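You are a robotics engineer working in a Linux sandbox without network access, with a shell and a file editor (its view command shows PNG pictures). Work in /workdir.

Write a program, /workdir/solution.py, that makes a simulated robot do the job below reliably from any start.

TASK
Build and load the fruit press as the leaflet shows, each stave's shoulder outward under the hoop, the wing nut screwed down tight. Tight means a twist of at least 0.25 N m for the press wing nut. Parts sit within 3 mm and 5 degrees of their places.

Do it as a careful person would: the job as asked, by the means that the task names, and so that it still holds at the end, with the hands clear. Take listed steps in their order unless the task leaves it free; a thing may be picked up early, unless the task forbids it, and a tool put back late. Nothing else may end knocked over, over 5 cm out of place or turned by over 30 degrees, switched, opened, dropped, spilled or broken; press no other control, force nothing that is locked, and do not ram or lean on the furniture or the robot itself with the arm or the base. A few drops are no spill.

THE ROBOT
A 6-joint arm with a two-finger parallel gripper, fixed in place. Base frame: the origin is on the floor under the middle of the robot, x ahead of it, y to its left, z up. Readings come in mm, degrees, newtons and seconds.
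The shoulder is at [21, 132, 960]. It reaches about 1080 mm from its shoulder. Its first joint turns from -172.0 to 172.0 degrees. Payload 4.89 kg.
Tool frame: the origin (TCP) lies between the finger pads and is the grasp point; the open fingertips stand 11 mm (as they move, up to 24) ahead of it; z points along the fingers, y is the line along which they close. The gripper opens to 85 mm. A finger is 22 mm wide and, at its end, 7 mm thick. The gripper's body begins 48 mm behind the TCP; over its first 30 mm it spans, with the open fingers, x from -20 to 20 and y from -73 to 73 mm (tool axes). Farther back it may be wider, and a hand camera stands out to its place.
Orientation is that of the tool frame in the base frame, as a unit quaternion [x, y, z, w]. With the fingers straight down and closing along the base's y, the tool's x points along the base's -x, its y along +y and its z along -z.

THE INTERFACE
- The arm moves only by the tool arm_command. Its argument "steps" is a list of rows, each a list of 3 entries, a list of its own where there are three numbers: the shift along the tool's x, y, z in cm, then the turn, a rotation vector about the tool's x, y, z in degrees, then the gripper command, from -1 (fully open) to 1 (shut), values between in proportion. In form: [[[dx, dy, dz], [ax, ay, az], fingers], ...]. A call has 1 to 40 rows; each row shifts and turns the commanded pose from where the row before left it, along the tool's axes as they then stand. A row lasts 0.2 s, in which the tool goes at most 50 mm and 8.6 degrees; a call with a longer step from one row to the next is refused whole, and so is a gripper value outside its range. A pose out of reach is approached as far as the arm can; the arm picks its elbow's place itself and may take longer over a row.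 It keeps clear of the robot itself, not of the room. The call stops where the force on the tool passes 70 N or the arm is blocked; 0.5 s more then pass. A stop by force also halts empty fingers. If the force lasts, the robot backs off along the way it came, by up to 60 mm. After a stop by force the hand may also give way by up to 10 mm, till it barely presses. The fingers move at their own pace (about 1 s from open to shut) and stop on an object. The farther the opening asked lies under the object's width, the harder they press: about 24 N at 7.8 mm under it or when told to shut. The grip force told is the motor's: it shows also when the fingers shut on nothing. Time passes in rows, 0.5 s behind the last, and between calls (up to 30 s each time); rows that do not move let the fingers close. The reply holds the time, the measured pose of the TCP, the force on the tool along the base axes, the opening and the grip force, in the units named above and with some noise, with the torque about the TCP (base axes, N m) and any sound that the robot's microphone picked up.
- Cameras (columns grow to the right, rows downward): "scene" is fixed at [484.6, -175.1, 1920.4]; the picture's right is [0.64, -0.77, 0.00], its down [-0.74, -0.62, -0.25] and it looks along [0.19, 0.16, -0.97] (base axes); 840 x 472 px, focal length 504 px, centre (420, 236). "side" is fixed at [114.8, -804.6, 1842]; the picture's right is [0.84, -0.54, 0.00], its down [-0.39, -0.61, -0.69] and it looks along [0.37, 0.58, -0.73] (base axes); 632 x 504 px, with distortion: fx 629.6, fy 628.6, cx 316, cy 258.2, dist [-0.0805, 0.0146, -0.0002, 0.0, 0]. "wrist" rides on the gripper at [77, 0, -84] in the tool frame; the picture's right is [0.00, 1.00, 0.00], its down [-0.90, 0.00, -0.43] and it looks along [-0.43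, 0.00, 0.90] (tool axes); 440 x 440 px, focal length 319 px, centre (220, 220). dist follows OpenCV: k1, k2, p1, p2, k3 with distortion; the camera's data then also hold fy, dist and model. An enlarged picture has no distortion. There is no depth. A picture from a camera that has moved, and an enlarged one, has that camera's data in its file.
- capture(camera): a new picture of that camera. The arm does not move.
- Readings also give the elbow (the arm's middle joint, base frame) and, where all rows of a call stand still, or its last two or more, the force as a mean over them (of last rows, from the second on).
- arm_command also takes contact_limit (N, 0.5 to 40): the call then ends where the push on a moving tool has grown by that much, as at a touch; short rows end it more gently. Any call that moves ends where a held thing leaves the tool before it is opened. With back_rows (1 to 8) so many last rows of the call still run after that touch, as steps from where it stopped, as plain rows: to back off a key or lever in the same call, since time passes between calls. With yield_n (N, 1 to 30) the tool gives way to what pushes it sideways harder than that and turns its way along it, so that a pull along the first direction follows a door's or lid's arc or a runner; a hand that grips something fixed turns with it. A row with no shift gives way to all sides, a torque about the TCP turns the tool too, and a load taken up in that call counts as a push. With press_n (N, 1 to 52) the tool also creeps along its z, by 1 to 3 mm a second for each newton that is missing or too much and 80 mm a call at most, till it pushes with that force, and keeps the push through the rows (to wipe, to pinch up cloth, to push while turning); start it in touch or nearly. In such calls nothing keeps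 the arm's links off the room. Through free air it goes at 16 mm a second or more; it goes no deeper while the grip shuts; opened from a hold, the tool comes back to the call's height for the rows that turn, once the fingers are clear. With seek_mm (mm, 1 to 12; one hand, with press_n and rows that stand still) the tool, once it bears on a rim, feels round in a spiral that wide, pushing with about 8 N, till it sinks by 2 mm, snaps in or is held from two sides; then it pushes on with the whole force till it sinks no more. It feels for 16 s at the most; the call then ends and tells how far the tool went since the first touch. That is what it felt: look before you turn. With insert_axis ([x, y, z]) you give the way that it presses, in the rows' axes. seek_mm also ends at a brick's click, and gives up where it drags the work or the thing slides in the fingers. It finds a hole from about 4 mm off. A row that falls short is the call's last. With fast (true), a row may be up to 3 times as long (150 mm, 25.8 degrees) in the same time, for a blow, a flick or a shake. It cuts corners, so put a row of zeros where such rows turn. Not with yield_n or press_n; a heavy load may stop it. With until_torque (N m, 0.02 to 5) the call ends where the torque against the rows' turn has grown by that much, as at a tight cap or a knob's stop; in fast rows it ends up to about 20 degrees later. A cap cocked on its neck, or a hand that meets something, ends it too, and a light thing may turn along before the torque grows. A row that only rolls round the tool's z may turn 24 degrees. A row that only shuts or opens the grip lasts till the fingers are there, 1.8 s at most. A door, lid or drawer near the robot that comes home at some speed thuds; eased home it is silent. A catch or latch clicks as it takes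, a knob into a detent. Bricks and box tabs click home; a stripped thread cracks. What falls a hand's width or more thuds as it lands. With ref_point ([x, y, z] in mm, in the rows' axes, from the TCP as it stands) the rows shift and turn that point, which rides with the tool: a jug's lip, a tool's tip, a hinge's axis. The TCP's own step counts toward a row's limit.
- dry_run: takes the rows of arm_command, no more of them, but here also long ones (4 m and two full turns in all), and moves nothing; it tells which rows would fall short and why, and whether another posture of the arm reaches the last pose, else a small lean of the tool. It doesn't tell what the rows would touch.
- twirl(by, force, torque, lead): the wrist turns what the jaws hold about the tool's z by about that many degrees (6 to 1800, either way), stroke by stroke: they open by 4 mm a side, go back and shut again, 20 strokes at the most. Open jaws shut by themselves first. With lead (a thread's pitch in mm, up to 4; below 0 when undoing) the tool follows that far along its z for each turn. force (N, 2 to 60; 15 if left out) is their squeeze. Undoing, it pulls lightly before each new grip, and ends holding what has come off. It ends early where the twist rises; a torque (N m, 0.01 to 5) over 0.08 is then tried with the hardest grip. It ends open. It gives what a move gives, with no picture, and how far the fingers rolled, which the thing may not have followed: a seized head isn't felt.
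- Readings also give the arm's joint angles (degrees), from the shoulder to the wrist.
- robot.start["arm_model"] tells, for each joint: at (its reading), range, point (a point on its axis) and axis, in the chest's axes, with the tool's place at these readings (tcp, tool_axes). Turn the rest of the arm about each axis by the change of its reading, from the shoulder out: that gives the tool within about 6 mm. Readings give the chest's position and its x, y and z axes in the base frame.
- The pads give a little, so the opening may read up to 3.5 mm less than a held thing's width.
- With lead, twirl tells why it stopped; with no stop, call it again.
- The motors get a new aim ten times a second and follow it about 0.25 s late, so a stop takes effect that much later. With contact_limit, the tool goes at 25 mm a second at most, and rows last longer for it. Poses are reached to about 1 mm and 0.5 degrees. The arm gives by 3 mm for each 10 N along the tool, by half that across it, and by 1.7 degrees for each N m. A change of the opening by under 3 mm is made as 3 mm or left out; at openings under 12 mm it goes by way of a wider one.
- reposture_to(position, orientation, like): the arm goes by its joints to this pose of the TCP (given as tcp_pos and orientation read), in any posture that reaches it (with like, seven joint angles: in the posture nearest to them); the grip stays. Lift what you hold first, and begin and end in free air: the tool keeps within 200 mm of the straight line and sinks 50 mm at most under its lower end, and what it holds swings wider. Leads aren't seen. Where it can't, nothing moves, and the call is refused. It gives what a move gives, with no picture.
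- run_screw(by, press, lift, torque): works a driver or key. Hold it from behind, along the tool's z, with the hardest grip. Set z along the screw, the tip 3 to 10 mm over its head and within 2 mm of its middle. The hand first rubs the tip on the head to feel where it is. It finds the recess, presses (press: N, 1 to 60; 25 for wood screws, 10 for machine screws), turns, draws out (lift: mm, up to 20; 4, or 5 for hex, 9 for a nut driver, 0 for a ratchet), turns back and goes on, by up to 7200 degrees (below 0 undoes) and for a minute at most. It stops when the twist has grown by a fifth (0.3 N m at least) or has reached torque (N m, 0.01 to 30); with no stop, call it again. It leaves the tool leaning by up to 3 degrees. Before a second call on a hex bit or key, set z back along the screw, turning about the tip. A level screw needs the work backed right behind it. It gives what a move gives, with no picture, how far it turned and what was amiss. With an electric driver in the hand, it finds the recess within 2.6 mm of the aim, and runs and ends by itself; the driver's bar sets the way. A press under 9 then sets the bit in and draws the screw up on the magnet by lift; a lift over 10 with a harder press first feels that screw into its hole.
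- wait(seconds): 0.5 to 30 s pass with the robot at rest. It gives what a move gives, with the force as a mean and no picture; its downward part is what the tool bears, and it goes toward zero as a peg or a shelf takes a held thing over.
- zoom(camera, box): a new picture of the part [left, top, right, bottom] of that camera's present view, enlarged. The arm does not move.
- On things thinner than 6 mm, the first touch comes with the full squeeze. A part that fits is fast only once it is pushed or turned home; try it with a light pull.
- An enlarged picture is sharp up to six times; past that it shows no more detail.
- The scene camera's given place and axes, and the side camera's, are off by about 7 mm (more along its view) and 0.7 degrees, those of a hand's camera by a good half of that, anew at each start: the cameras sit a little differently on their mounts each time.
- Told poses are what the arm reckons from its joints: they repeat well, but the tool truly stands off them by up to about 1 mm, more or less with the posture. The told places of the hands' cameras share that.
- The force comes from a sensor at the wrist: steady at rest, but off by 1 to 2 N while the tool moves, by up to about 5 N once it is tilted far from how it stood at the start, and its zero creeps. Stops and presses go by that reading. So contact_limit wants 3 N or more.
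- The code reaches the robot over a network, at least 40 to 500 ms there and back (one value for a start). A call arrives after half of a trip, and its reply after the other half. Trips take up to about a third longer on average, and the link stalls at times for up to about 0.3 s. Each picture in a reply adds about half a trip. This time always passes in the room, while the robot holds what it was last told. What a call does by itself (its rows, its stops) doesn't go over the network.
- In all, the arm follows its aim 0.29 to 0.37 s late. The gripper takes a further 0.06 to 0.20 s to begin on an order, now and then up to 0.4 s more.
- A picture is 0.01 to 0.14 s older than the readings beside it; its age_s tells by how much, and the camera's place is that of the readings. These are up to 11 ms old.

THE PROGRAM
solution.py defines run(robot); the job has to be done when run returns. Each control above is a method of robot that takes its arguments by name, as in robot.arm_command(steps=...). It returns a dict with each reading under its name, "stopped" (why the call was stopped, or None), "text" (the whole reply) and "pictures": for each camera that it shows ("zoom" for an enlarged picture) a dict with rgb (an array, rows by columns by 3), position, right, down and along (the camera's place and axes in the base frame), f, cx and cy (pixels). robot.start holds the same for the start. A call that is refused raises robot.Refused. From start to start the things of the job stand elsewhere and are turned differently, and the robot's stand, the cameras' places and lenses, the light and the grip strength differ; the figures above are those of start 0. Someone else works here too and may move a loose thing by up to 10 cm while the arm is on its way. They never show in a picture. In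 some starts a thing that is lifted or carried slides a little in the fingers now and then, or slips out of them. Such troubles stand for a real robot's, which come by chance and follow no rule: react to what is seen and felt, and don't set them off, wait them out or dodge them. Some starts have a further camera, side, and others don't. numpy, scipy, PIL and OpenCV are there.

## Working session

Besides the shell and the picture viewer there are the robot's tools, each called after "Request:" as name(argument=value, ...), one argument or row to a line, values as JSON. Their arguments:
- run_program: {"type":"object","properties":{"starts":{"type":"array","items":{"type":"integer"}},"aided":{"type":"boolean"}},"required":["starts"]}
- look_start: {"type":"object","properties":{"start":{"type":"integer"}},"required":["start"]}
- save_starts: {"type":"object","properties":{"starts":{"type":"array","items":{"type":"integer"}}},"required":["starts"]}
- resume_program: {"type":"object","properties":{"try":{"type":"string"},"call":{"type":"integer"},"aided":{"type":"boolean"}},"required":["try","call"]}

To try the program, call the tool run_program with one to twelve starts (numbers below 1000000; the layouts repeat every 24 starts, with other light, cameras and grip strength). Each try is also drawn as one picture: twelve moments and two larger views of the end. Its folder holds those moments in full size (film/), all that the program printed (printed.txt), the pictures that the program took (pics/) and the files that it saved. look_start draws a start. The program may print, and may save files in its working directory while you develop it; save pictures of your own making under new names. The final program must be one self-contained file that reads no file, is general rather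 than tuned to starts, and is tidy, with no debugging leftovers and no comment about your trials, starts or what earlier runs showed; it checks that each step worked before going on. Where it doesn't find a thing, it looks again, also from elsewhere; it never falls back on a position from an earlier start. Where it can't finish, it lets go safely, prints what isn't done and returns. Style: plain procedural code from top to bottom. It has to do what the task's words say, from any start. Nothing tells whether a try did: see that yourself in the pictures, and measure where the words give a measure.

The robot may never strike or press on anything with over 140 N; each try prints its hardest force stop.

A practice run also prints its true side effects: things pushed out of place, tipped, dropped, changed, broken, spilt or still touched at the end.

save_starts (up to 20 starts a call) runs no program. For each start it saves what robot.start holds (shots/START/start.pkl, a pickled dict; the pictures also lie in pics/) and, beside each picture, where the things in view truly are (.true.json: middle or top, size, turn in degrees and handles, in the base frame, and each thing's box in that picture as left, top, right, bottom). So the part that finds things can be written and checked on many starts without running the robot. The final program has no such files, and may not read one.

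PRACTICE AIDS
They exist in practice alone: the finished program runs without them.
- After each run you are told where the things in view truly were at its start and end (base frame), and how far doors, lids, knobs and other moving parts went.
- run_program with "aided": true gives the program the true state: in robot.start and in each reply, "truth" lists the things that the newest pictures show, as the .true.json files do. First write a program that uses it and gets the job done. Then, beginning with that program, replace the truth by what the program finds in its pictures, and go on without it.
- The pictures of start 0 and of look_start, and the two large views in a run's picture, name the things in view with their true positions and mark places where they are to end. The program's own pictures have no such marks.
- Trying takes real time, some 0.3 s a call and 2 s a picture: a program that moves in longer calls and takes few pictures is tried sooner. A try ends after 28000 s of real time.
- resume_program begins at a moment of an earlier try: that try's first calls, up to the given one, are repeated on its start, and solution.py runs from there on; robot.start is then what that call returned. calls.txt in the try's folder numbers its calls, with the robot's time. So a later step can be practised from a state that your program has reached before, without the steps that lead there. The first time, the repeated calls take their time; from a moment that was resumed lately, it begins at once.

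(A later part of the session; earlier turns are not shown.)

```bash
cd /workdir; cat src/i_steps.py
```

```text
# ---------------------------------------------------------------- taking and setting down

def holding(job):
    """Whether the fingers still hold the thing as they took it."""
    if job["held"] and abs(job["width"] - job["held"]["width"]) > max(4.0, job["held"]["width"] / 4):
        job["held"] = None
    return job["held"] is not None


def held_pose(job):
    return job["tool"] @ inverse(job["held"]["grip"])


def borne_out(job, thing, view, least):
    """False where a picture shows the place that a thing should be in, but not the thing."""
    cover(job["things"], [view], thing)
    found = best_fit(thing["kind"], [thing["pose"]], [view], (2, 2, 1, 1, 1, 3), (3, 2, 1))
    return found["sights"] < 0.12 or found["score"] > least


def find_swing(job, start, view, pads):
    """Looks how far the held thing has swung round between the pads, so that it can be put down safely."""
    swung = [dict(start, pose=pads @ pose(pitch=angle) @ inverse(pads) @ start["pose"]) for angle in range(-84, 85, 7)]
    for thing in swung:
        fit(thing, [view], (1, 0.02, 4, 4, 4, 4), (16, 11, 8, 5, 3, 2), about=pads)
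        judge(thing, [view])
    best = max(swung, key=lambda thing: thing["score"] * min(thing["sights"], 0.3))
    if best["score"] > 0.5:
        job["held"]["grip"] = inverse(best["pose"]) @ job["tool"]


def measure_held(job, pushed=False):
    """Looks by its ends how far the held thing has sunk, drooped or been pushed round.

    False where that doesn't fit the picture, unless the thing has often been put back already.
    """
    start = {"kind": job["held"]["kind"], "pose": held_pose(job)}
    view = take_view(job, middle_of(start), SHAPES[start["kind"]]["radius"] + 15)
    points, normals, image = silhouette_edges(start, view)
    ends = (abs(normals[:, 1]) > 0.4) & in_sight(view, points)
    points, normals = apply(inverse(start["pose"]), points[ends]), normals[ends]
    pads, up = job["tool"] @ pose((0, 0, fingertip(job["width"]) - 8)), way_out(job["tool"])
    pads[:3, 0], pads[:3, 2] = np.cross(up, pads[:3, 1]), -up
    lever, scale = apply(inverse(pads), middle_of(start))[0], scale_at(view, middle_of(start))
    sag, droop = (0.3, 3.0) if pushed else (3.0, -np.copysign(3.0, lever) if abs(lever) > 8 else 0.02)
    slack = 3.0 if start["kind"] != "stave" else 0.8 if pushed else 1.8

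    def edges(thing, _):
        return apply(thing["pose"], points), normals, image

    def match(thing):
        falls = find_edges(view, *edges(thing, view), slack * scale, max(2.0, 0.6 * scale))[1]
        return np.mean(np.minimum(falls / 0.15, 1))

    best, most = start, max(0.4, match(start) + 0.2) if len(points) > 3 else 1.0
    for down, about in ((0, 0), (2, 0), (4, 0), (0, 2), (2, 2), (0, -2 if pushed else 4)) if most < 1 else ():
        thing = dict(start, pose=pads @ pose((0, 0, down * sag), pitch=about * droop) @ inverse(pads) @ start["pose"])
        fit(thing, [view], (0.02, 0.02, sag, 0.02, abs(droop), 0.02), (4, 2.5, 1.5, 1), edges, about=pads)
        if match(thing) > most and (middle_of(thing) - middle_of(start)) @ up < 4:
            best, most = thing, match(thing) + 0.05
    job["held"]["grip"] = inverse(best["pose"]) @ job["tool"]
    if borne_out(job, best, view, 0.62 if best["kind"] == "hoop" and in_press(job, best) else 0.45):
        return True
    find_swing(job, start, view, pads)
    return job["held"]["moves"] > 3


def trimmed(job, goal, point):
    """The goal, shifted by as much as a point that rides with the tool lags behind its aim."""
    return shifted(goal, (apply(job["aim"], point) - apply(job["tool"], point)).clip(-2, 2))


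def still_there(job, thing, least):
    """Whether a new picture bears out a thing's pose. Of one thing, that is doubted only once."""
    if thing.get("doubted") or borne_out(job, thing, take_view(job), least):
        return True
    thing["doubted"] = True
    return False


def take(job, thing, plan):
    """Grips a thing, with a look before and after. False where it wasn't there, or isn't in the fingers as planned."""
    tool = plan["tool"]
    job["opening"] = plan["opening"]
    if not (travel(job, column(job, tool, [80])[0]) and still_there(job, thing, thing["score"] / 2)):
        return False
    move(job, column(job, tool, (55, 35)), step=20)
    down = move(job, [trimmed(job, tool, ORIGIN)], step=5, contact_limit=5)
    depth = points_of(thing)[:, 2].max() - lowest_finger(job["tool"], job["width"])
    if down or depth > 4.5 and norm(job["tool"][:3, 3] - tool[:3, 3]) < 8 and move(job, column(job, job["aim"], [0.5])):
        set_grip(job, 0)
        miss = np.r_[(inverse(tool) @ job["tool"])[:3, 3], turn_between(tool, job["tool"])] * (1, 0, 1, 0, 1, 0)
        grip = nudged(plan["grip"], miss)
        if abs(job["width"] - plan["width"]) < 4:
            thing["pose"] = job["tool"] @ inverse(grip)
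            if still_there(job, thing, min(0.45, 0.6 * thing["score"])):
                job["held"] = dict(plan, grip=grip, moves=thing.get("moves", 0) + 1)
                forget(job, thing)
                return True
        set_grip(job, plan["opening"])
    thing["missed"] = [*thing.get("missed", ()), tool[:3, 3]]
    move(job, column(job, job["aim"], (20, 50, 80)), step=20)
    return False


def let_go(job):
    """Opens the fingers a little and draws the hand up; gives the thing as it was left."""
    thing = {"kind": job["held"]["kind"], "pose": held_pose(job), "moves": job["held"]["moves"], "score": 0.5}
    set_grip(job, min(FULLY_OPEN, job["width"] + RELEASE))
    job["held"] = None
    job["things"].append(thing)
    move(job, column(job, job["aim"], (8, 20, 40, 70, 100)), step=20)
    return thing


def let_tip(job):
    """Loosens the grip on a tilted thing and draws the hand back low, so that the upper finger tips it upright."""
    place = apply(held_pose(job), SHAPES[job["held"]["kind"]]["middle"])
    set_grip(job, job["width"] + RELEASE - 1)
    job["held"] = None
    low = shifted(job["aim"], -np.clip(lowest_finger(job["tool"], job["width"]) - job["table"] - 2, 0, 5) * UP)
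    back = way_back(low)
    move(job, [shifted(low, 0.1 * back), shifted(low, 0.45 * back), shifted(low, back + 10 * UP)], step=2.5)
    move(job, [shifted(job["aim"], 100 * UP)], step=20)
    inspect(job, place, (-80, 0, 80), 300)


def lower(job, goal, entry):
    """Lowers the held thing till it bears. True where that is on the goal, and not on the rim of its entry."""
    tool = goal @ job["held"]["grip"]
    foot = inverse(job["held"]["grip"])[:3, 3]
    over = max(entry + 4, held_pose(job)[2, 3] - goal[2, 3] - 3)
    if move(job, [trimmed(job, shifted(tool, over * UP), foot)], step=5, contact_limit=TOUCH):
        tool = trimmed(job, tool, foot)
        move(job, [shifted(tool, (entry + 3) * UP), shifted(tool, -15 * UP)], step=2, contact_limit=TOUCH)
    return holding(job) and held_pose(job)[2, 3] - goal[2, 3] < (9.0 if entry != THREAD_LEAD_IN else 3.5)


def waiting_pose(job, goal):
    """Where the held thing is measured before it goes in: over its goal, or a stave out where its foot shows."""
    frame = shifted(goal["pose"], (goal["entry"] + 12) * UP + goal["door"])
    tool = frame @ job["held"]["grip"]
    rise = lowest_safe(job, tool, 4, obstacles(job)) - tool[2, 3] if norm(goal["door"]) else 0
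    return shifted(frame, max(0, rise) * UP)


def set_down(job, goal):
    """Carries the held thing to a goal and feels for its seat there. False where it finds none or is lost."""
    frame = goal["pose"]
    if norm(held_pose(job)[:3, 3] - frame[:3, 3]) < 6 and norm(turn_between(held_pose(job), frame)) < 8:
        move(job, [shifted(job["aim"], 4 * UP)])
        return holding(job) and lower(job, frame, 0.0)
    for _ in range(3):
        if carry(job, waiting_pose(job, goal)):
            break
        if holding(job):
            move(job, column(job, job["aim"], [15]), step=10)
        if not holding(job) or not measure_held(job, True) and "place" in goal:
            return False
    else:
        return False
    for tried, (ahead, aside) in enumerate(FEELERS):
        if not holding(job) or not measure_held(job, tried > 0) and "place" in goal:
            break
        if goal["threaded"] and lean_of(frame @ job["held"]["grip"]) > 3:
            break
        along = np.cross((frame @ job["held"]["grip"])[:3, 1], UP)
        if lower(job, shifted(frame, ahead * along + aside * np.cross(UP, along)), goal["entry"]):
            return True
        if holding(job):
            back = waiting_pose(job, goal) @ job["held"]["grip"]
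            raised = shifted(job["aim"], max(5, back[2, 3] - job["aim"][2, 3]) * UP)
            move(job, [raised, shifted(back, (raised[2, 3] - back[2, 3]) * UP)], step=10)
    return False


def lower_blind(job):
    """Lowers the hand straight down till what it holds bears on something."""
    move(job, [shifted(job["aim"], (job["table"] + 10 - job["aim"][2, 3]) * UP)], step=5, contact_limit=4)


def put_aside(job):
    """Sets the held thing on a free spot of the table, as upright as it can; or else lets it go where it bears."""
    held, points = job["held"], obstacles(job)
    thing = {"kind": held["kind"], "pose": held_pose(job)}
    attitudes = [pose(), *(tipping_attitude(held, lean) for lean in (55, 40, 20, 0)),
                 laid_flat(job, thing["kind"], thing["pose"])]
    spots = (spot for attitude in attitudes if attitude is not None for spot in free_spots(job, thing, attitude))
    spot = next((spot for spot in spots if room_to_set(job, spot, held, points) > 8), None)
    if not (spot and set_down(job, spot)) and holding(job):
        lower_blind(job)
    return let_go(job) if holding(job) else None


def drag(job, thing, tool, shift):
    """Presses the shut fingers on a fallen thing, draws it over the table and looks for it anew."""
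    job["opening"] = 0
    travel(job, column(job, tool, [60])[0])
    move(job, column(job, tool, [20]), step=20)
    if not move(job, [shifted(tool, -12 * UP)], step=3, contact_limit=TOUCH):
        move(job, [job["aim"]] * 4 + [shifted(job["aim"], shift)], step=3, press_n=6)
        job["aim"] = job["tool"]
        move(job, [shifted(job["aim"], 8 * UP + 12 * shift / norm(shift))], step=5)
    move(job, column(job, job["aim"], (20, 50, 80)), step=20)
    thing["pose"] = shifted(thing["pose"], shift)
    inspect(job, middle_of(thing), (-80, 0, 80), 300)


def lie_in_basket(job, block):
    """How far from the spindle a block lies, the way toward that, and how far it is turned from a lower block."""
    across = apply(inverse(block["pose"]), job["press"][:3, 3])[1]
    inward = np.copysign(1, across) * direction(heading(block["pose"][:3, 1]))
    return abs(across), inward, wrapped(heading(inward) - heading(job["press"][:3, 0]), 180)


def lies_awry(job, thing):
    """Whether a thing is a block that lies flat on the boards, too far out or too askew for the fingers."""
    distance, _, skew = lie_in_basket(job, thing)
    return (thing["kind"] == "block" and in_press(job, thing) and stands(thing) and (distance > 22.5 or abs(skew) > 9)
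            and thing["pose"][2, 3] - job["press"][2, 3] < SHOULDER + 3 and not lying_over(job, thing))


def push_in(job, block):
    """Straddles the spindle with open fingers, pushes a block up to it with one of them and turns it into line."""
    distance, inward, skew = lie_in_basket(job, block)
    place = np.r_[job["press"][:2, 3], block["pose"][2, 3] + 16 + fingertip(FULLY_OPEN)] + 0.6 * inward
    tool = min((tool_pose(place, heading(inward) + side) for side in (-90, 90)),
               key=lambda tool: abs(wrapped(posture(job["arm"], tool)["roll"] + skew / 2)))
    job["opening"] = FULLY_OPEN
    travel(job, column(job, tool, [60])[0])
    move(job, column(job, tool, [25]), step=20)
    if move(job, [trimmed(job, tool, ORIGIN)], step=3, contact_limit=5):
        job["opening"], pressed = 72, shifted(job["aim"], 6 * inward)
        move(job, [pressed, pressed] + round_spindle(job, pressed, skew), step=3, contact_limit=10)
        set_grip(job, 75.5)
        block["pose"] = round_spindle(job, shifted(block["pose"], (distance - 18.7) * inward), skew)[-1]
    move(job, column(job, job["aim"], (20, 50, 80)), step=20)


def look_for_fallen(job, grip):
    """Looks for a part that has slipped out of a grip, and whether it has upset the press."""
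    below, lost = np.r_[job["tool"][:2, 3], job["table"] + 45], job["tool"] @ inverse(grip["grip"])
    if job["width"] > 3:
        lower_blind(job)
        set_grip(job, min(FULLY_OPEN, job["width"] + RELEASE))
    move(job, column(job, job["aim"], (20, 60, 100)), step=20)
    inspect(job, below, (-80, 0, 80), 330)
    if norm(below - job["press"][:3, 3]) < 150:
        check_press(job)
    if short_of(job, [grip["kind"]]):
        survey(job)
    for thing in job["things"]:
        if thing["kind"] == grip["kind"] and is_loose(thing):
            name_top(thing, lost)


def carry_out(job, thing, plan):
    """Takes a thing to the plan's goal and checks it there."""
    if not take(job, thing, plan):
        if thing["score"] < 0.55:
            look_anew(job, thing)
        return
    if not in_press(job, thing) and not (thing["kind"] == "stave" and stands(thing)):
        slide_out(job)
    goal = plan["goal"]
    seated = goal["threaded"] and on_spindle(job, thing) or set_down(job, goal)
    if not seated or goal["threaded"] and not start_nut(job):
        if not (holding(job) and put_aside(job)):
            look_for_fallen(job, plan)
        elif "place" in goal:
            check_press(job)
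    elif goal["threaded"]:
        job["tight"] = screw_down(job)
        job["things"].append(dict(thing, place=goal["place"], pose=goal["pose"]))
    elif goal["tilted"]:
        let_tip(job)
    else:
        thing = let_go(job)
        if "place" in goal:
            thing.update(place=goal["place"], goal=goal["pose"], pose=goal["pose"])
            check_place(job, thing)


# ---------------------------------------------------------------- checking the press

def near_enough(thing, limit, angle=4.5):
    """Whether a part lies on its goal, to within a distance and an angle."""
    error = middle_of(thing) - apply(thing["goal"], SHAPES[thing["kind"]]["middle"])
    return norm(error[:2]) < limit and error[2] < 4 and norm(turn_between(thing["goal"], thing["pose"])) < angle


def fit_in_place(thing, views, fresh):
    """The pose near its goal that the views bear out best for a part. A stave may lean, or stand high if it is new."""
    name, goal = thing["kind"], thing["goal"]
    spread = STACKED if name != "stave" else POCKETED if fresh else SEATED
    found = best_fit(name, [goal], views, spread, (4, 3, 2, 1.5, 1))
    if name == "stave" and found["score"] < 0.75:
        leaning = best_fit(name, [goal @ pose(pitch=lean) for lean in (-6, -3, 3, 6)], views, SEATED, (2, 1.5, 1))
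        return leaning if leaning["score"] > found["score"] + 0.1 else found
    if name not in ("stave", "hoop") and found["sights"] >= 0.5 and found["score"] < (0.75 if fresh else 0.5):
        guesses = [goal @ pose((x, y, 0), yaw) for x in (-5, 5) for y in (-5, 5) for yaw in (-12, 0, 12)]
        return max(found, best_fit(name, guesses, views, STACKED, (7, 5, 3, 2, 1.5, 1)), key=score_of)
    return found


def in_place(job, thing, views, fresh):
    """Checks that the views show a part at its goal, or it counts as loose; an earlier one must be clearly off."""
    cover(job["things"], views, thing)
    name, slack = thing["kind"], thing.get("slack", 0)
    found = dict(fit_in_place(thing, views, fresh), goal=thing["goal"])
    if fresh:
        limit = 2.6 if name in ("stave", "hoop") or thing["moves"] > 3 else 2.3 if name == "block" else 1.8
        least, angle = (0.2, 4.5) if name == "hoop" else (0.5, 3.5)
        there = found["score"] > least and near_enough(found, limit + slack, angle)
    else:
        there = near_enough(found, 2.8 + slack) if found["score"] > 0.6 else found["score"] > 0.25 or name == "stave"
    if not there and found["sights"] >= (0.5 if fresh else 1.0):
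        thing.update(found, left=thing.pop("place"))


def placed(job):
    """The parts in their places, in the order of the leaflet."""
    return [thing for step in STEPS for thing in job["things"] if thing.get("place", [None])[0] == step]


def check_parts(job, views, fresh):
    """Checks the parts that have just gone in, and those others that the views show."""
    for thing in placed(job)[::-1]:
        in_place(job, thing, views, any(thing is other for other in fresh))


def check_place(job, thing):
    """Looks at a part that has just been set in the press; at the staves, once they all stand."""
    if thing["kind"] != "stave":
        check_parts(job, press_views(job, middle_of(thing)[2] - job["press"][2, 3], (-50, 50)), [thing])
    elif thing["place"][0] not in steps_to_do(job):
        check_press(job)


def check_press(job):
    """Looks from all round whether the parts are still in their places, above all those of the latest step."""
    views, parts = inspect_press(job), placed(job)
    check_parts(job, views, [thing for thing in parts if thing["place"][0] == parts[-1]["place"][0]])


# ---------------------------------------------------------------- the wing nut

def round_spindle(job, tool, angle):
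    """Poses that take the tool round the spindle by an angle, clockwise as seen from above."""
    parts = np.linspace(0, angle, int(abs(angle) / 4.7) + 2)[1:]
    return [job["press"] @ pose(yaw=-part) @ inverse(job["press"]) @ tool for part in parts]


def stroke(job):
    """Presses on the nut and turns it as far as the wrist goes. False where the twist rises first."""
    angle = STROKE_END - posture(job["arm"], job["tool"])["roll"]
    return move(job, round_spindle(job, job["aim"], angle), press_n=6, until_torque=0.15)


def start_nut(job):
    """Turns the held nut on to the thread, and tries with a light pull whether it has caught."""
    for _ in range(3):
        if not stroke(job) and holding(job):
            move(job, round_spindle(job, job["aim"], STROKE_START - posture(job["arm"], job["tool"])["roll"]))
        move(job, [shifted(job["aim"], 3 * UP)])
        if not move(job, [shifted(job["aim"], 25 * UP)], step=1, contact_limit=8):
            return holding(job)
        if not (holding(job) and set_down(job, job["held"]["goal"])):
            break
    return False


def grip_anew(job):
    """Lets go of the nut, turns back over its wings by half a turn and grips it again."""
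    tool = tool_pose((*job["press"][:2, 3], job["tool"][2, 3]), heading(job["tool"][:3, 0]))
    set_grip(job, job["held"]["width"] + 10)
    job["aim"] = job["tool"]
    raised = shifted(job["aim"], 28 * UP)
    move(job, [raised, raised, round_spindle(job, raised, -90)[-1], shifted(tool, 28 * UP)], step=15)
    move(job, [trimmed(job, tool, ORIGIN)], step=5, contact_limit=TOUCH)
    set_grip(job, 0)


def tighten(job):
    """Turns on degree by degree till the nut bears the twist wanted."""
    for _ in range(20):
        move(job, round_spindle(job, job["aim"], 1.0))
        if job["twist"] > TIGHT:
            return True
    return False


def screw_down(job):
    """Screws the started nut down on the blocks, tightens it and lets go. False where it isn't tight."""
    top, tight = job["tool"][2, 3], False
    for _ in range(24):
        if posture(job["arm"], job["tool"])["roll"] > STROKE_END - 90:
            grip_anew(job)
        tight = holding(job) and not stroke(job) and tighten(job)
        if tight or not holding(job):
            break
    down = top - job["tool"][2, 3]
    set_grip(job, job["width"] + 14)
    job["held"], job["aim"] = None, job["tool"]
    move(job, column(job, job["aim"], (10, 30, 60)), step=20)
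    return tight and down > 6


# ---------------------------------------------------------------- the leaflet's steps

def filled(job, step):
    """The numbers of a step's places that hold their part."""
    return [thing["place"][1] for thing in placed(job) if thing["place"][0] == step]


def steps_to_do(job):
    return [step for step, (_, _, places) in STEPS.items() if len(filled(job, step)) < len(places)]


def built_over(job):
    """The parts in their places that belong to steps after the first one that is still to do."""
    steps = list(STEPS)
    return [thing for thing in placed(job) if steps.index(thing["place"][0]) > steps.index(steps_to_do(job)[0])]


def open_goals(job, step):
    """The goals for the places of a step that are still empty."""
    name, entry, places = STEPS[step]
    done, goals = filled(job, step), []
    for index, place in enumerate(places):
        if index in done:
            continue
        frame, turns = job["press"] @ pose(*place), [0]
        goal = make_goal(frame, 0.5, entry=entry, place=(step, index))
        if name == "stave":
            before, after = ((index + side) % len(places) in done for side in (-1, 1))
            goal.update(cost=1.5 - 0.7 * (before or after), facing=0.4 * (before - after) * frame[:3, 1],
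                        door=30 * frame[:3, 0])
        elif name == "wing nut":
            tool = frame @ tool_pose(ORIGIN)
            turn = posture(job["arm"], tool)["roll"] - STROKE_START
            turns = [turn, turn + 180]
            goal.update(cost=5, facing=-5 * (pose(yaw=turn) @ tool)[:3, 0], threaded=True)
        elif name in ("hoop", "block"):
            turns = [0, 180]
            goal.update(door=30 * UP * (name == "hoop"))
        goals += [dict(goal, pose=frame @ pose(yaw=turn)) for turn in turns]
    return goals


def plan_aside(job, thing, *ignored):
    """A plan that stands a thing on a free spot, or else lays it there on its side."""
    plan = plan_move(job, thing, free_spots(job, thing, pose()), *ignored)
    if plan or stands(thing):
        return plan
    attitude = pose(roll=NUT_ON_SIDE) if thing["pose"][2, 2] < -0.9 else laid_flat(job, thing["kind"], thing["pose"])
    spots = free_spots(job, thing, attitude)
    for spot in spots:
        spot["cost"] += 4 * spot["pose"][:3, 2] @ direction(heading(spot["pose"][:3, 3])) + 4
    return plan_righting(job, thing, *ignored) or plan_move(job, thing, spots, *ignored)


def movable(job, thing):
    """The other parts that may be moved for a thing's sake."""
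    return [other for other in [*filter(is_loose, job["things"]), *built_over(job)] if other is not thing]


def lying_over(job, thing, goal=None):
    """The uppermost movable part that lies on a thing in the press, or in its place at a goal; or None."""
    level = goal["pose"][2, 3] if goal else middle_of(thing)[2] + 5
    outline_points = KDTree(points_of(dict(thing, pose=goal["pose"]) if goal else thing)[:, :2])
    above = [other for other in movable(job, thing) if in_press(job, other) and middle_of(other)[2] > level
             and np.sum(outline_points.query(points_of(other)[:, :2])[0] < 1.5) > 8]
    return max(above, key=lambda other: middle_of(other)[2], default=None)


def in_the_way(job, plan, others):
    """Those of the others that leave the hand no room to carry out a plan."""
    return [other for other in others if room_to_take(job, plan, points_of(other))[0] <= ROOM_TO_TAKE
            or room_to_set(job, plan["goal"], plan, points_of(other)) <= LEAST_GAP]


def make_way(job, thing, goals, depth=0):
    """A thing to set aside, with its plan: the one that can't be put in as it stands, or one in its way."""
    if upper := lying_over(job, thing):
        return make_way(job, upper, [], depth)
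    others = movable(job, thing)
    wish = plan_move(job, thing, goals, *others)
    crowded = wish and any(room_to_set(job, wish["goal"], wish, points_of(other)) <= LEAST_GAP for other in others)
    if not (crowded or wish and thing.get("moves", 0) > 1) and (plan := plan_aside(job, thing)):
        return thing, plan
    if in_press(job, thing):
        others += [other for other in placed(job) if other["place"][0] == steps_to_do(job)[0] and other is not thing]
    wish = wish or plan_aside(job, thing, *others)
    for other in in_the_way(job, wish, others) if wish and depth < 2 else ():
        if study(job, other) and (found := make_way(job, other, [], depth + 1))[1]:
            return found
    return thing, None


def free_up(job, thing, goals):
    """Rights a thing that can't be put in as it lies, moves it into the open, or clears the way to it."""
    moved, plan = make_way(job, thing, goals)
    if plan:
        carry_out(job, moved, plan)
    elif is_known(job, thing) and not in_press(job, thing) and (plan := plan_drag(job, thing)):
        drag(job, thing, *plan)


def clear_round_press(job):
    """Sets aside those parts that the hand could not take once the basket stands."""
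    basket = np.vstack([apply(job["press"] @ pose(*place), SHAPES[name]["surface"])
                        for name, _, places in list(STEPS.values())[:4] for place in places])

    def hemmed_in(thing):
        return (thing["kind"] in ("block", "wing nut") and norm(middle_of(thing) - job["press"][:3, 3]) < 200
                and all(room_to_take(job, grip, basket)[0] <= 5 for grip in grips_for(job, thing) if grip["cost"] < 3))

    for _ in range(6):
        thing = next(filter(hemmed_in, job["things"]), None)
        if thing and study(job, thing):
            free_up(job, thing, [])


def next_part(job, name):
    """The loose part of a kind to take next: the uppermost in the press, else the nearest that gave no trouble."""
    def order(thing):
        if in_press(job, thing):
            return 0, -middle_of(thing)[2]
        return 1 + thing.get("tries", 0), norm(middle_of(thing) - job["press"][:3, 3])

    return min((thing for thing in job["things"] if thing["kind"] == name and is_loose(thing)), key=order, default=None)


def work_on(job, step, thing):
    """Makes one try at putting a part in a place of a step, or at clearing the way for that."""
    goals = open_goals(job, step) if thing["pose"][2, 2] > 0.95 else []
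    for goal in goals:
        goal["cost"] += norm(goal["pose"][:3, 3] - thing["pose"][:3, 3]) / (5 if in_press(job, thing) else 200)
    free = sorted((goal for goal in goals if not lying_over(job, thing, goal)), key=lambda goal: goal["cost"])
    plan = not lying_over(job, thing) and plan_move(job, thing, free)
    vacant = "left" in thing and all(other["place"] != thing["left"] for other in placed(job))
    thing["tries"] = thing.get("tries", 0) + 1
    hard = built_over(job) or not plan or thing["tries"] > 3
    if lies_awry(job, thing) and thing["tries"] % 3 == 1:
        push_in(job, thing)
    elif vacant and hard and near_enough(thing, 2.8 if thing["tries"] < 6 else 3.6):
        thing.update(place=thing["left"], slack=1.0)
    elif plan:
        carry_out(job, thing, plan)
    elif goals and not free and not in_press(job, thing):
        free_up(job, lying_over(job, thing, goals[0]), [])
    elif thing["tries"] > 1 or next_part(job, thing["kind"]) is thing:
        free_up(job, thing, free)
    plain_to_see = in_press(job, thing) and thing["score"] > 0.6
    if is_known(job, thing) and is_loose(thing) and thing["tries"] > 3 and not plain_to_see:
        look_anew(job, thing)


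def build(job):
    """Keeps working on the first step that has an empty place, till none is left or one won't come right."""
    tries, surveys = Counter(), Counter()
    while steps := steps_to_do(job):
        step, (name, _, places) = steps[0], STEPS[steps[0]]
        if tries[step] > 20 + 5 * len(places) or surveys[step] > 5:
            return
        if name == "stave" and not tries[step]:
            clear_round_press(job)
        tries[step] += 1
        thing = next_part(job, name)
        if not thing:
            surveys[step] += 1
            survey(job, (0, 40, -40)[surveys[step] % 3])
            inspect_press(job)
        elif study(job, thing):
            work_on(job, step, thing)


def run(robot):
    job = {"robot": robot, "arm": measure_arm(robot.start), "frame": np.eye(4), "opening": FULLY_OPEN,
           "cast": np.zeros(2), "things": [], "held": None, "tight": False, "chance": np.random.default_rng(0)}
    take_reading(job, robot.start)
    job["aim"] = job["tool"]
    try:
        if find_press(job):
            survey(job)
            if short_of(job, GRIPS):
                survey(job, 40)
            build(job)
    except robot.Refused as refusal:
        print("The robot refused a call:", refusal)
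        job["aim"] = job["tool"]
    if job["held"]:
        lower_blind(job)
        let_go(job)
    move(job, column(job, job["aim"], [80]))
    undone = steps_to_do(job) + ([] if job["tight"] else ["tightening the nut"])
    print("Not done: " + ", ".join(undone) + "." if undone else "The press is built and loaded, and its nut is tight.")
```

```bash
cd /workdir; ls runs | tail -12; ls runs/071_start127 | head -20; cat dev/t50.py; ./lg 071_start127 'hoop' 200 | head -50
```

```text
069_start122
070_start122
071_start126
071_start127
071_start128
071_start129
071_start130
071_start131
071_start132
071_start133
071_start134
071_start135
calls.log
calls.txt
film
film.png
log.txt
pics
printed.txt
solution.py
state_0136.pkl
state_0288.pkl
state_0485.pkl
state_0581.pkl
state_0712.pkl
state_0737.pkl
state_0783.pkl
state_0847.pkl
state_0960.pkl
v0003.pkl
v0005.pkl
v0007.pkl
exec(open('t25.py').read().split("if __name__")[0])
ims=[]
for a in sys.argv[1:]:
    r,n=a.split(':'); job=_resume(None,r,int(n)); v=V(r,[int(n)])[0]
    t={'kind':'hoop','pose':held_pose(job)} if job['held'] else [t for t in job['things'] if t['kind']=='hoop'][0]
    cover(job['things'],[v],t); f=best_fit('hoop',[t['pose']],[v],(2,2,1,1,1,3),(3,2,1)); print(a,E(inverse(t['pose'])@f['pose']),'%.2f %.2f %.2f'%(f['score'],f['fill'],f['sights']))
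    ims+=[cv2.resize(overlay(v,[f],G,1),(400,400)),cv2.resize(labels(v),(400,400))]
show(ims,4)
#495 TAKE True hoop [791.8 -213.6 740.4][8.8 -0. -0.3] s0.50 grip [87.4 -0. 27.6][180. -15. 180.] w16 o64 c4.8 -> 0 w 16.0
#507 put_aside hoop [800. -263.5 732.2][-179.6 0.5 0.5] s0.50
#591 TAKE True hoop [800.5 -263.6 735.4][-179.9 2. 1.4] s0.44 grip [81.8 -0. 34.4][-180. 0. -180.] w16 o64 c4.1 -> 0 w 16.0
#602 put_aside hoop [800. -262.2 759.5][45.3 -19.1 0.5] s0.50
#625 TAKE True hoop [800.2 -263.1 740.4][45.9 0. 0.] s0.48 grip [87.4 0. 27.6][-180. -15. -180.] w16 o64 c4.9 -> 0 w 16.0
#637 put_aside hoop [800. -264.2 743.3][-179.9 0.2 -0.4] s0.50
#722 TAKE True hoop [801.3 -263. 740.1][-178.9 0.4 -0.1] s0.49 grip [82.1 -0. 26.5][-180. 0. -180.] w16 o64 c4.9 -> 0 w 16.0
#737 CHECK True hoop [-1.7 -0.2 0.1][-0.1 -0.4 -1.8] s0.69 
#737 STEP the hoop True
#758 old True hoop [-1.6 -0.3 -0.][-0.1 -0.3 -1.9] s0.71 OLD
#783 old True hoop [-1.5 -0.4 -0.4][-0. -0.4 -1.8] s0.68 OLD
#825 old True hoop [-1.4 -0.3 -0.4][-0.2 -0.5 -2.2] s0.67 OLD
#847 old True hoop [-1.7 -0.3 -0.3][-0.1 -0.2 -2.2] s0.69 OLD
```

```bash
cd /workdir; cat src/d_cam.py src/e_fit.py src/h_look.py
```

```text
# ---------------------------------------------------------------- pictures

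def take_view(job, target=None, radius=None):
    """A wrist picture; with a target, one that is enlarged to show that radius round it."""
    if target is None:
        picture = job["robot"].capture(camera="wrist")["pictures"]["wrist"]
    else:
        seen = CAMERA_AXES @ (apply(inverse(job["tool"]), target) - CAMERA_PLACE)
        half = int(np.clip(radius * CAMERA_FOCAL / seen[2], 40, CAMERA_SIZE / 2 - 10))
        middle = np.clip(CAMERA_SIZE / 2 + CAMERA_FOCAL * seen[:2] / seen[2], half, CAMERA_SIZE - half)
        box = [int(value) + side * half for side in (-1, 1) for value in middle]
        picture = job["robot"].zoom(camera="wrist", box=box)["pictures"]["zoom"]
    axes = np.transpose([picture["right"], picture["down"], picture["along"]])
    view = {"told": job["frame"] @ pose_from(Rotation.from_matrix(axes), picture["position"]),
            "f": picture["f"], "centre": np.array([picture["cx"], picture["cy"]]) - 0.5,
            "rgb": picture["rgb"], "tool": job["tool"], "width": job["width"]}
    return prepare_view(job, view)


def log_colours(rgb):
    red, green, blue = np.log(cv2.GaussianBlur(rgb.astype(np.float32), (0, 0), 0.8) + 3).transpose(2, 0, 1)
    return np.dstack([red - green, blue - green, green])


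def prepare_view(job, view):
    """Adds the true camera, the part of the picture that the hand leaves clear, and the colours; glare may be pale."""
    view["camera"] = nudged(view["told"], job["mount"])
    boxes = [box_corners(box) for box in hand_boxes(view["width"])[:8]]
    for box in boxes:
        box[:, 1] = np.copysign(np.maximum(abs(box[:, 1]), view["width"] / 2), box[:, 1].sum())
    boxes = [apply(view["tool"], box) for box in boxes]
    view["clear"] = 1 - cv2.dilate(hull_mask(view, boxes), np.ones((9, 9))).astype(np.float32)
    view["height"] = np.zeros_like(view["clear"])
    tints = log_colours(view["rgb"])
    view["brightness"] = tints[..., 2] + 0.6 * tints[..., 0]
    tints[..., :2] -= job["cast"]
    table = tints[..., 2][(norm(tints[..., :2]) < 0.03) & (view["clear"] > 0) & (tints[..., 2] > 4)]
    tints[..., 2] -= np.percentile(table, 55) if len(table) > 4000 else 5.0
    tints[..., :2] += np.maximum(tints[..., :1] - 0.6, 0) * np.float32([-1, 0.2])
    a, b, level = tints.transpose(2, 0, 1)
    costs = {}
    for name, samples in COLOURS.items():
        cost = np.min([(a - red) ** 2 + (b - blue) ** 2 + 0.16 * (level - level.clip(low, high)) ** 2
                       for red, blue, low, high in samples], axis=0)
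        costs[name] = cv2.morphologyEx(cost, cv2.MORPH_CLOSE, np.ones((5, 5))) if name in ("pale", "brown") else cost
    least = np.min(list(costs.values()), axis=0)
    odds = {name: np.exp((least - cost) / 0.005) for name, cost in costs.items()}
    view["colours"] = {name: value / sum(odds.values()) for name, value in odds.items()}
    glare = np.clip((view["rgb"][..., 1].astype(np.float32) - 240) / 10, 0, 1)
    view["colours"]["pale"] = np.maximum(view["colours"]["pale"], glare)
    view["tints"], view["likeness"] = tints * np.float32([1, 1, 0.25]), {}
    return view


def hull_mask(view, pieces):
    mask = np.zeros(view["rgb"].shape[:2], np.uint8)
    for piece in pieces:
        hull = cv2.convexHull(project(view, piece).clip(-9000, 9000).astype(np.float32))
        cv2.fillConvexPoly(mask, np.round(hull * 16).astype(np.int32), 1, shift=4)
    return mask


def project(view, points):
    seen = (points - view["camera"][:3, 3]) @ view["camera"][:3, :3]
    return view["centre"] + view["f"] * seen[..., :2] / np.maximum(seen[..., 2:], 1.0)


def in_sight(view, points):
    """Whether points lie in the picture, and neither behind the hand nor behind a known thing."""
    pixels = project(view, points)
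    return (sample(view["clear"], pixels) > 0.9) & (sample(view["height"], pixels) < points[:, 2] + 8)


def sample(image, pixels):
    """The image's values at a list or a table of pixel places."""
    if not len(pixels):
        return np.zeros(pixels.shape[:-1] + image.shape[2:])
    values = cv2.remap(image, pixels.reshape(len(pixels), -1, 2).astype(np.float32), None, cv2.INTER_LINEAR)
    return values.reshape(pixels.shape[:-1] + image.shape[2:])


# ---------------------------------------------------------------- fitting shapes to pictures

def middle_of(thing):
    return apply(thing["pose"], SHAPES[thing["kind"]]["middle"])


def points_of(thing):
    return apply(thing["pose"], SHAPES[thing["kind"]]["surface"])


def pieces_of(thing):
    return [apply(thing["pose"], piece) for piece in SHAPES[thing["kind"]]["pieces"]]


def stands(thing):
    return thing["pose"][2, 2] > 0.99


def score_of(thing):
    return thing["score"]


def scale_at(view, place):
    """Pixels for each mm at a place."""
    return view["f"] / max(30.0, (place - view["camera"][:3, 3]) @ view["camera"][:3, 2])


def outline(thing, view):
    """Points along a thing's silhouette, and the outward direction in the picture at each."""
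    pieces, points, normals = pieces_of(thing), [], []
    for piece in pieces:
        pixels = project(view, piece)
        order = cv2.convexHull(pixels.astype(np.float32), returnPoints=False)[:, 0]
        onward = np.append(order[1:], order[0])
        sides = pixels[onward] - pixels[order]
        lengths = norm(sides)
        ends = np.cumsum(lengths)
        marks = np.arange(2.0, ends[-1], max(3.0, ends[-1] / 120))
        index = np.searchsorted(ends, marks)
        share = ((ends[index] - marks) / lengths[index])[:, None]
        points.append(share * piece[order[index]] + (1 - share) * piece[onward[index]])
        normals.append(sides[index, ::-1] * (1, -1) / lengths[index, None])
    points, normals = np.vstack(points), np.vstack(normals)
    outer = sample(hull_mask(view, pieces), project(view, points) + 2.5 * normals) == 0
    return points[outer], normals[outer]


def kindred(colour, view):
    """How well each pixel suits a colour, or one that it may take on in strong light or in shade."""
    return sum(view["colours"][other] for other in (WOODS if colour in WOODS else [colour]))


def likeness(name, view):
    """An image of the tints, and of how well each pixel suits a kind of thing."""
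    colour = SHAPES[name]["colour"]
    if colour not in view["likeness"]:
        suits = cv2.dilate(2 * kindred(colour, view) + view["colours"][colour], np.ones((3, 3)))
        view["likeness"][colour] = np.dstack([view["tints"], suits])
    return view["likeness"][colour]


def silhouette_edges(thing, view):
    return *outline(thing, view), likeness(thing["kind"], view)


def top_edges(thing, view):
    """The base's top faces, which are told from what lies round them by their brightness."""
    points, ways = apply(thing["pose"], BASE_EDGES[0]), BASE_EDGES[1] @ thing["pose"][:3, :3].T
    pixels = project(view, points)
    normals = (project(view, points + np.cross(UP, ways)) - pixels)[:, ::-1] * (-1, 1)
    normals *= np.sign(np.sum((project(view, points + ways) - pixels) * normals, axis=1))[:, None]
    return points, normals / norm(normals)[:, None], view["brightness"]


def find_edges(view, points, normals, image, reach, step):
    """Where the image falls most along each normal, and by how much."""
    offsets = np.arange(-reach - step, reach + step + 0.1, 0.5)
    lines = project(view, points)[:, None] + normals[:, None] * offsets[:, None]
    profile = np.cumsum(sample(image, lines), axis=1)
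    span = int(2 * step)
    inner = (profile[:, span:-span] - profile[:, :-2 * span]) / span
    outer = (profile[:, 2 * span:] - profile[:, span:-span]) / span
    falls = inner - outer if image.ndim == 2 else inner[..., 3] * norm((inner - outer)[..., :3])
    offsets = offsets[span:-span] + 0.25
    best = np.argmax(falls * (1 - 0.3 * (offsets / reach) ** 2), axis=1)
    found = project(view, points) + normals * offsets[best][:, None]
    clear = np.minimum(*(sample(view["clear"], found + side * step * normals) for side in (-1, 1))) > 0.9
    return found, np.where(clear & (best > 0) & (best < len(offsets) - 1), falls[np.arange(len(best)), best], 0)


def fit(thing, views, spread, reaches, edges=silhouette_edges, mount=None, about=None):
    """Moves a thing's pose till its edges lie on those in the pictures.

    spread tells how far it may move along and round the axes of about; reaches, how far off edges are
    sought in each round. With mount, the camera's error is fitted too, and returned.
    """
    about = pose(middle_of(thing)) if about is None else about
    start = inverse(about) @ thing["pose"]
    spread = np.r_[spread, MOUNT_SPREAD if mount is not None else []]
    change = np.r_[np.zeros(6), mount if mount is not None else []]
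    for reach in reaches:
        found = []
        for view in views:
            points, normals, image = edges(thing, view)
            scale = scale_at(view, middle_of(thing))
            pixels, falls = find_edges(view, points, normals, image, max(1.5, reach * scale), max(2.0, scale))
            keep = (falls > 0.15) & in_sight(view, points)
            found.append((view, points[keep], normals[keep] / scale, pixels[keep], np.minimum(falls[keep], 0.5)))
        weight = np.concatenate([entry[-1] for entry in found])
        back = inverse(thing["pose"])

        def gaps(values):
            shift = nudged(about, values[:6]) @ start @ back
            for view in views if mount is not None else []:
                view["camera"] = nudged(view["told"], values[6:])
            return np.concatenate([np.sum((project(view, apply(shift, points)) - pixels) * normals, axis=1)
                                   for view, points, normals, pixels, _ in found])

        slopes = np.array([gaps(change + 0.01 * unit) for unit in np.eye(len(change))])
        now = gaps(change)
        slopes, step = (slopes - now) / 0.01, np.zeros(len(change))
        for _ in range(5):
            trust = weight / (1 + ((now + step @ slopes) / (0.25 * reach + 0.15)) ** 2) / (0.2 * reach) ** 2
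            step = -np.linalg.solve((slopes * trust) @ slopes.T + np.diag(spread ** -2.0),
                                    (slopes * trust) @ now + change / spread ** 2)
        change += step
        gaps(change)
        thing["pose"] = nudged(about, change[:6]) @ start
    return change[6:]


# ---------------------------------------------------------------- looking round

def find_base(job, height, yaw):
    """Finds the red base with the hand at a height and a yaw, and the table's colour round the base."""
    move(job, column(job, job["aim"], [height - job["aim"][2, 3]]))
    job["mount"], views = np.zeros(6), []
    for row in ([(590, 170), (620, 0), (590, -170)], [(480, -420), (450, 0), (480, 420)]):
        for x, y in row:
            move(job, swing_path(job["arm"], job["aim"], tool_pose((x, y, height), yaw)))
            views.append(take_view(job))
        low = np.array([400, -600, height - 650])
        volume = evidence(views, [view["colours"]["red"] for view in views], low, low + (700, 1200, 400), 10.0) ** 2
        radii = norm(np.stack(np.mgrid[-12:13, -12:13], axis=-1)) * 10
        disc = np.where(radii < 92, 1.0, -0.5 * (radii < 120)) / np.sum(radii < 92)
        response = cv2.filter2D(np.ascontiguousarray(volume), -1, disc)
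        if response.max() > 0.4:
            break
    else:
        return None
    top = low + 10 * np.array(np.unravel_index(response.argmax(), response.shape))
    ring = top + [radius * direction(angle) for radius in range(130, 260, 8) for angle in range(0, 360, 3)] - 45 * UP
    tints = np.vstack([sample(log_colours(view["rgb"]), project(view, ring))[in_sight(view, ring), :2]
                       for view in views])
    job["cast"] = np.median(tints, axis=0)
    for radius in (0.1, 0.05, 0.03):
        job["cast"] = np.median(tints[norm(tints - job["cast"]) < radius], axis=0)
    views = [prepare_view(job, view) for view in views]
    guesses = [pose(top - 45 * UP, yaw) for yaw in range(0, 360, 30)]
    return best_fit("base", guesses, views, (30, 30, 30, 0.01, 0.01, 20), (20, 14, 9, 6, 4))


def red_limbs(frame, views):
    """How red the views are where the base would have its feet and its spout in a pose."""
    points = SHAPES["base"]["surface"]
    points = apply(frame, points[norm(points[:, :2]) > 100])
    return np.mean(np.concatenate([sample(view["colours"]["red"], project(view, points))[in_sight(view, points)]
                                   for view in views]))


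def fit_base(job, base, views):
    """Fits the base's pose and the error of the camera's mount. Gives the share of its edges that fit."""
    spread, fits = (20, 20, 20, 0.01, 0.01, 5), []
    rough = fit(base, views, spread, (12, 8, 6, 4, 3), mount=job["mount"])
    for yaw in range(0, 180, 6):
        turned = dict(base, pose=base["pose"] @ pose(yaw=yaw))
        for view in views:
            view["camera"] = nudged(view["told"], rough)
        mount = fit(turned, views, spread, (3, 2, 2, 1.5, 1, 1, 0.7, 0.7), top_edges, rough)
        match = np.mean([find_edges(view, *top_edges(turned, view), 2, 2)[1] > 0.15 for view in views])
        fits.append((match, turned["pose"], mount))
    match, frame, job["mount"] = max(fits, key=lambda one: one[0])
    base["pose"] = max(frame, frame @ pose(yaw=180), key=lambda one: red_limbs(one, views))
    return match


def note_press(job, base):
    job["table"], job["press"] = base["pose"][2, 3], base["pose"] @ pose(FLOOR_OVER_TABLE * UP)
    job["things"] = [base, {"kind": "spindle", "pose": job["press"]}]


def calibrate(job, base):
    """Measures the base from all sides and squares the working frame with it. False where its edges don't fit."""
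    note_press(job, base)
    top, views = apply(base["pose"], 55 * UP), []
    for side, distance, slant, aside in ((100, 300, 25, 0), (0, 360, 25, 120), (0, 380, 6, 0), (0, 290, 25, 0),
                                         (0, 310, 48, 0), (0, 360, 25, -120), (-80, 300, 25, 0), (-155, 300, 25, 0)):
        look_from(job, top + (0, aside, 0), side, distance, slant)
        views.append(take_view(job, top, 115))
    match = fit_base(job, base, views)
    skew = wrapped(heading(base["pose"][:3, 0]), 90)
    base["pose"] = turn_frame(job, skew if match > 0.7 and abs(skew) < 35 else 0) @ base["pose"]
    note_press(job, base)
    return match > 0.7


def find_press(job):
    """Finds the base where the scene camera looks and measures it; if need be with a second look."""
    scene, height = job["robot"].start["pictures"]["scene"], job["tool"][2, 3]
    eye, along = np.array(scene["position"]), np.array(scene["along"])
    turn_frame(job, heading(eye + along * (height - 400 - eye[2]) / along[2]))
    for yaw in (0, 25):
        base = find_base(job, height, yaw)
        if base and calibrate(job, base):
            return True
    return False


def survey(job, side=0.0):
    """Looks over the whole table from a side, and notes what is on it."""
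    middle, views = np.r_[job["press"][:2, 3], job["table"]], []
    for x, turn, row in ((-70, 20, range(-520, 601, 220)), (170, -20, range(580, -521, -220))):
        for y in row:
            look_from(job, middle + (x, y, 0), side + turn, 440)
            views.append(take_view(job))
    low, high = middle + (-330, -750, 0), middle + (460, 800, 190)
    if "edges" not in job:
        map_table(job, views, low, high)
    look_again(job, views, low + 2 * UP, high, 8)


def inspect(job, place, sides=(-50, 50), distance=280, slant=CAMERA_TILT):
    """Looks at a place from near by."""
    target, views = np.r_[place[:2], max(place[2], job["table"] + 25)], []
    for side in sides:
        look_from(job, target, side, distance, slant)
        views.append(take_view(job))
    low = np.r_[place[:2] - 170, job["table"] + 2]
    look_again(job, views, low, low + (340, 340, 190), 3)
    return views


def press_views(job, height, sides):
    target, views = apply(job["press"], height * UP), []
    for side in sides:
        look_from(job, target, side, 270)
        views.append(take_view(job, target, 110))
    return views


def inspect_press(job):
    """Looks into the press from all round, for parts that lie loose in it."""
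    views, low = press_views(job, 70, (-140, -45, 45, 140)), np.r_[job["press"][:2, 3] - 80, job["table"] + 30]
    look_again(job, views, low, low + (160, 160, 170), 3)
    if filled(job, "the staves") and short_of(job, ["block"]):
        search_basket(job, views)
    if short_of(job, ["wing nut"]):
        search_spindle(job, views)
    return views


def look_anew(job, thing):
    """Forgets a thing that may be other than it seems, and looks for it afresh."""
    forget(job, thing)
    if in_press(job, thing):
        inspect_press(job)
    else:
        inspect(job, middle_of(thing), (-80, 0, 80), 330)


def study(job, thing):
    """Looks at a thing before it is taken, and from more sides if it has tumbled. False where it isn't there."""
    if in_press(job, thing):
        inspect_press(job)
    elif stands(thing):
        inspect(job, middle_of(thing))
    if is_known(job, thing) and not (stands(thing) or in_press(job, thing)):
        inspect(job, middle_of(thing), (-125, -45, 45, 125), 240, 38)
    return is_known(job, thing)
```

```bash
cd /workdir; cat lr; ./lr 071_start127 485 22 230; ls runs/071_start127/v04[89]* runs/071_start127/v05[09]* runs/071_start127/v06[023]* runs/071_start127/v07[23]*
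```

```text
#!/bin/bash
# lr RUN FROM [N] [WIDTH]: compact log from a call on
/workdir/lg $1 '' 260 | sed -e 's/^\[.*\]#/#/' | awk -v a=$2 '{n=substr($1,2)+0} n>=a' | grep -vE 'borne True|old True|carry True|^\[|held.*err[^S]*$|lower True|CHECK True|check_press|look_for_f' | sed -e 's/ o[0-9]* c[0-9.]*//' -e 's/inspect_press [0-9]*s \[[0-9, ]*\]/IP/' -e 's/inspect [0-9]*s \(\[[^]]*\]\) \[[0-9, ]*\]/I \1/' -e 's/; the commanded.*measured one//' -e 's/ ba[0-9]* sp0//' | cut -c1-${4:-170} | head -${3:-30}
#485 IP [] 
#485 STEP the staves True
#489 I [793. -213.] ho50 
#495 TAKE True hoop [791.8 -213.6 740.4][8.8 -0. -0.3] s0.50 grip [87.4 -0. 27.6][180. -15. 180.] w16 -> 0 w 16.0
#497 carry False 0.7s [709. 30. 956.]
#499 borne False ho 0.15 held
#499 held ho [9. -2. -38.9][1.7 -23.2 0.6] w 16.0 err SLID
#503 held ho [1.6 -0.3 -9.6][0.1 -3.4 -0.1] w 16.0 err SLID
#507 put_aside hoop [800. -263.5 732.2][-179.6 0.5 0.5] s0.50
#515 IP [] 
#515 CHECK False stave [1.3 -0. 1.1][-0.9 -4.3 -0.4] s0.77 
#515 CHECK False stave [1.4 -0.2 1.3][0.4 -4.3 -0.4] s0.77 
#515 CHECK False stave [1.3 0.8 1.2][-1.1 -4.3 0.3] s0.74 
#524 IP ['stave [39. -51.4 1.7][-53.5 -3.9 0.6] s0.74', 'stave [0.4 -65.5 2.3][-90.1 -4.3 -0.1] s0.79', 'stave [-36.5 -52.6 1.3][-127.9 -3.5 0.5] s0.79'] 
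#530 TAKE True stave [710.4 -113.7 784.3][-90.2 -4.2 -0.1] s0.79 grip [-1.8 0. 105.5][-90. 0. 180.] w10 -> 7 w 9.9
#543 IP ['stave [38.4 -50.3 1.5][-54. -3.1 0.7] s0.76', 'stave [-38.6 -52.6 1.6][-127.6 -4.3 -0.7] s0.73'] 
#549 TAKE True stave [748.3 -99.2 783.5][-53.8 -3.2 0.7] s0.76 grip [-1.8 0. 105.5][-90. 0. -180.] w10 -> 8 w 9.9
#562 IP ['stave [-38.5 -52.6 1.6][-128.1 -4.3 -0.5] s0.73'] 
#568 TAKE True stave [671.5 -101.5 783.6][-127.5 -4.3 -0.5] s0.73 grip [-1.8 -0. 105.5][-90. 0. 180.] w10 -> 6 w 10.3
#581 IP [] 
#581 STEP the staves True
#585 I [800. -263.] ho43 
runs/071_start127/v0481.pkl
runs/071_start127/v0483.pkl
runs/071_start127/v0485.pkl
runs/071_start127/v0487.pkl
runs/071_start127/v0489.pkl
runs/071_start127/v0491.pkl
runs/071_start127/v0495.pkl
runs/071_start127/v0499.pkl
runs/071_start127/v0503.pkl
runs/071_start127/v0509.pkl
runs/071_start127/v0591.pkl
runs/071_start127/v0595.pkl
runs/071_start127/v0598.pkl
runs/071_start127/v0604.pkl
runs/071_start127/v0606.pkl
runs/071_start127/v0608.pkl
runs/071_start127/v0621.pkl
runs/071_start127/v0625.pkl
runs/071_start127/v0629.pkl
runs/071_start127/v0633.pkl
runs/071_start127/v0639.pkl
runs/071_start127/v0722.pkl
runs/071_start127/v0726.pkl
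runs/071_start127/v0729.pkl
runs/071_start127/v0735.pkl
runs/071_start127/v0737.pkl
runs/071_start127/v0739.pkl
```

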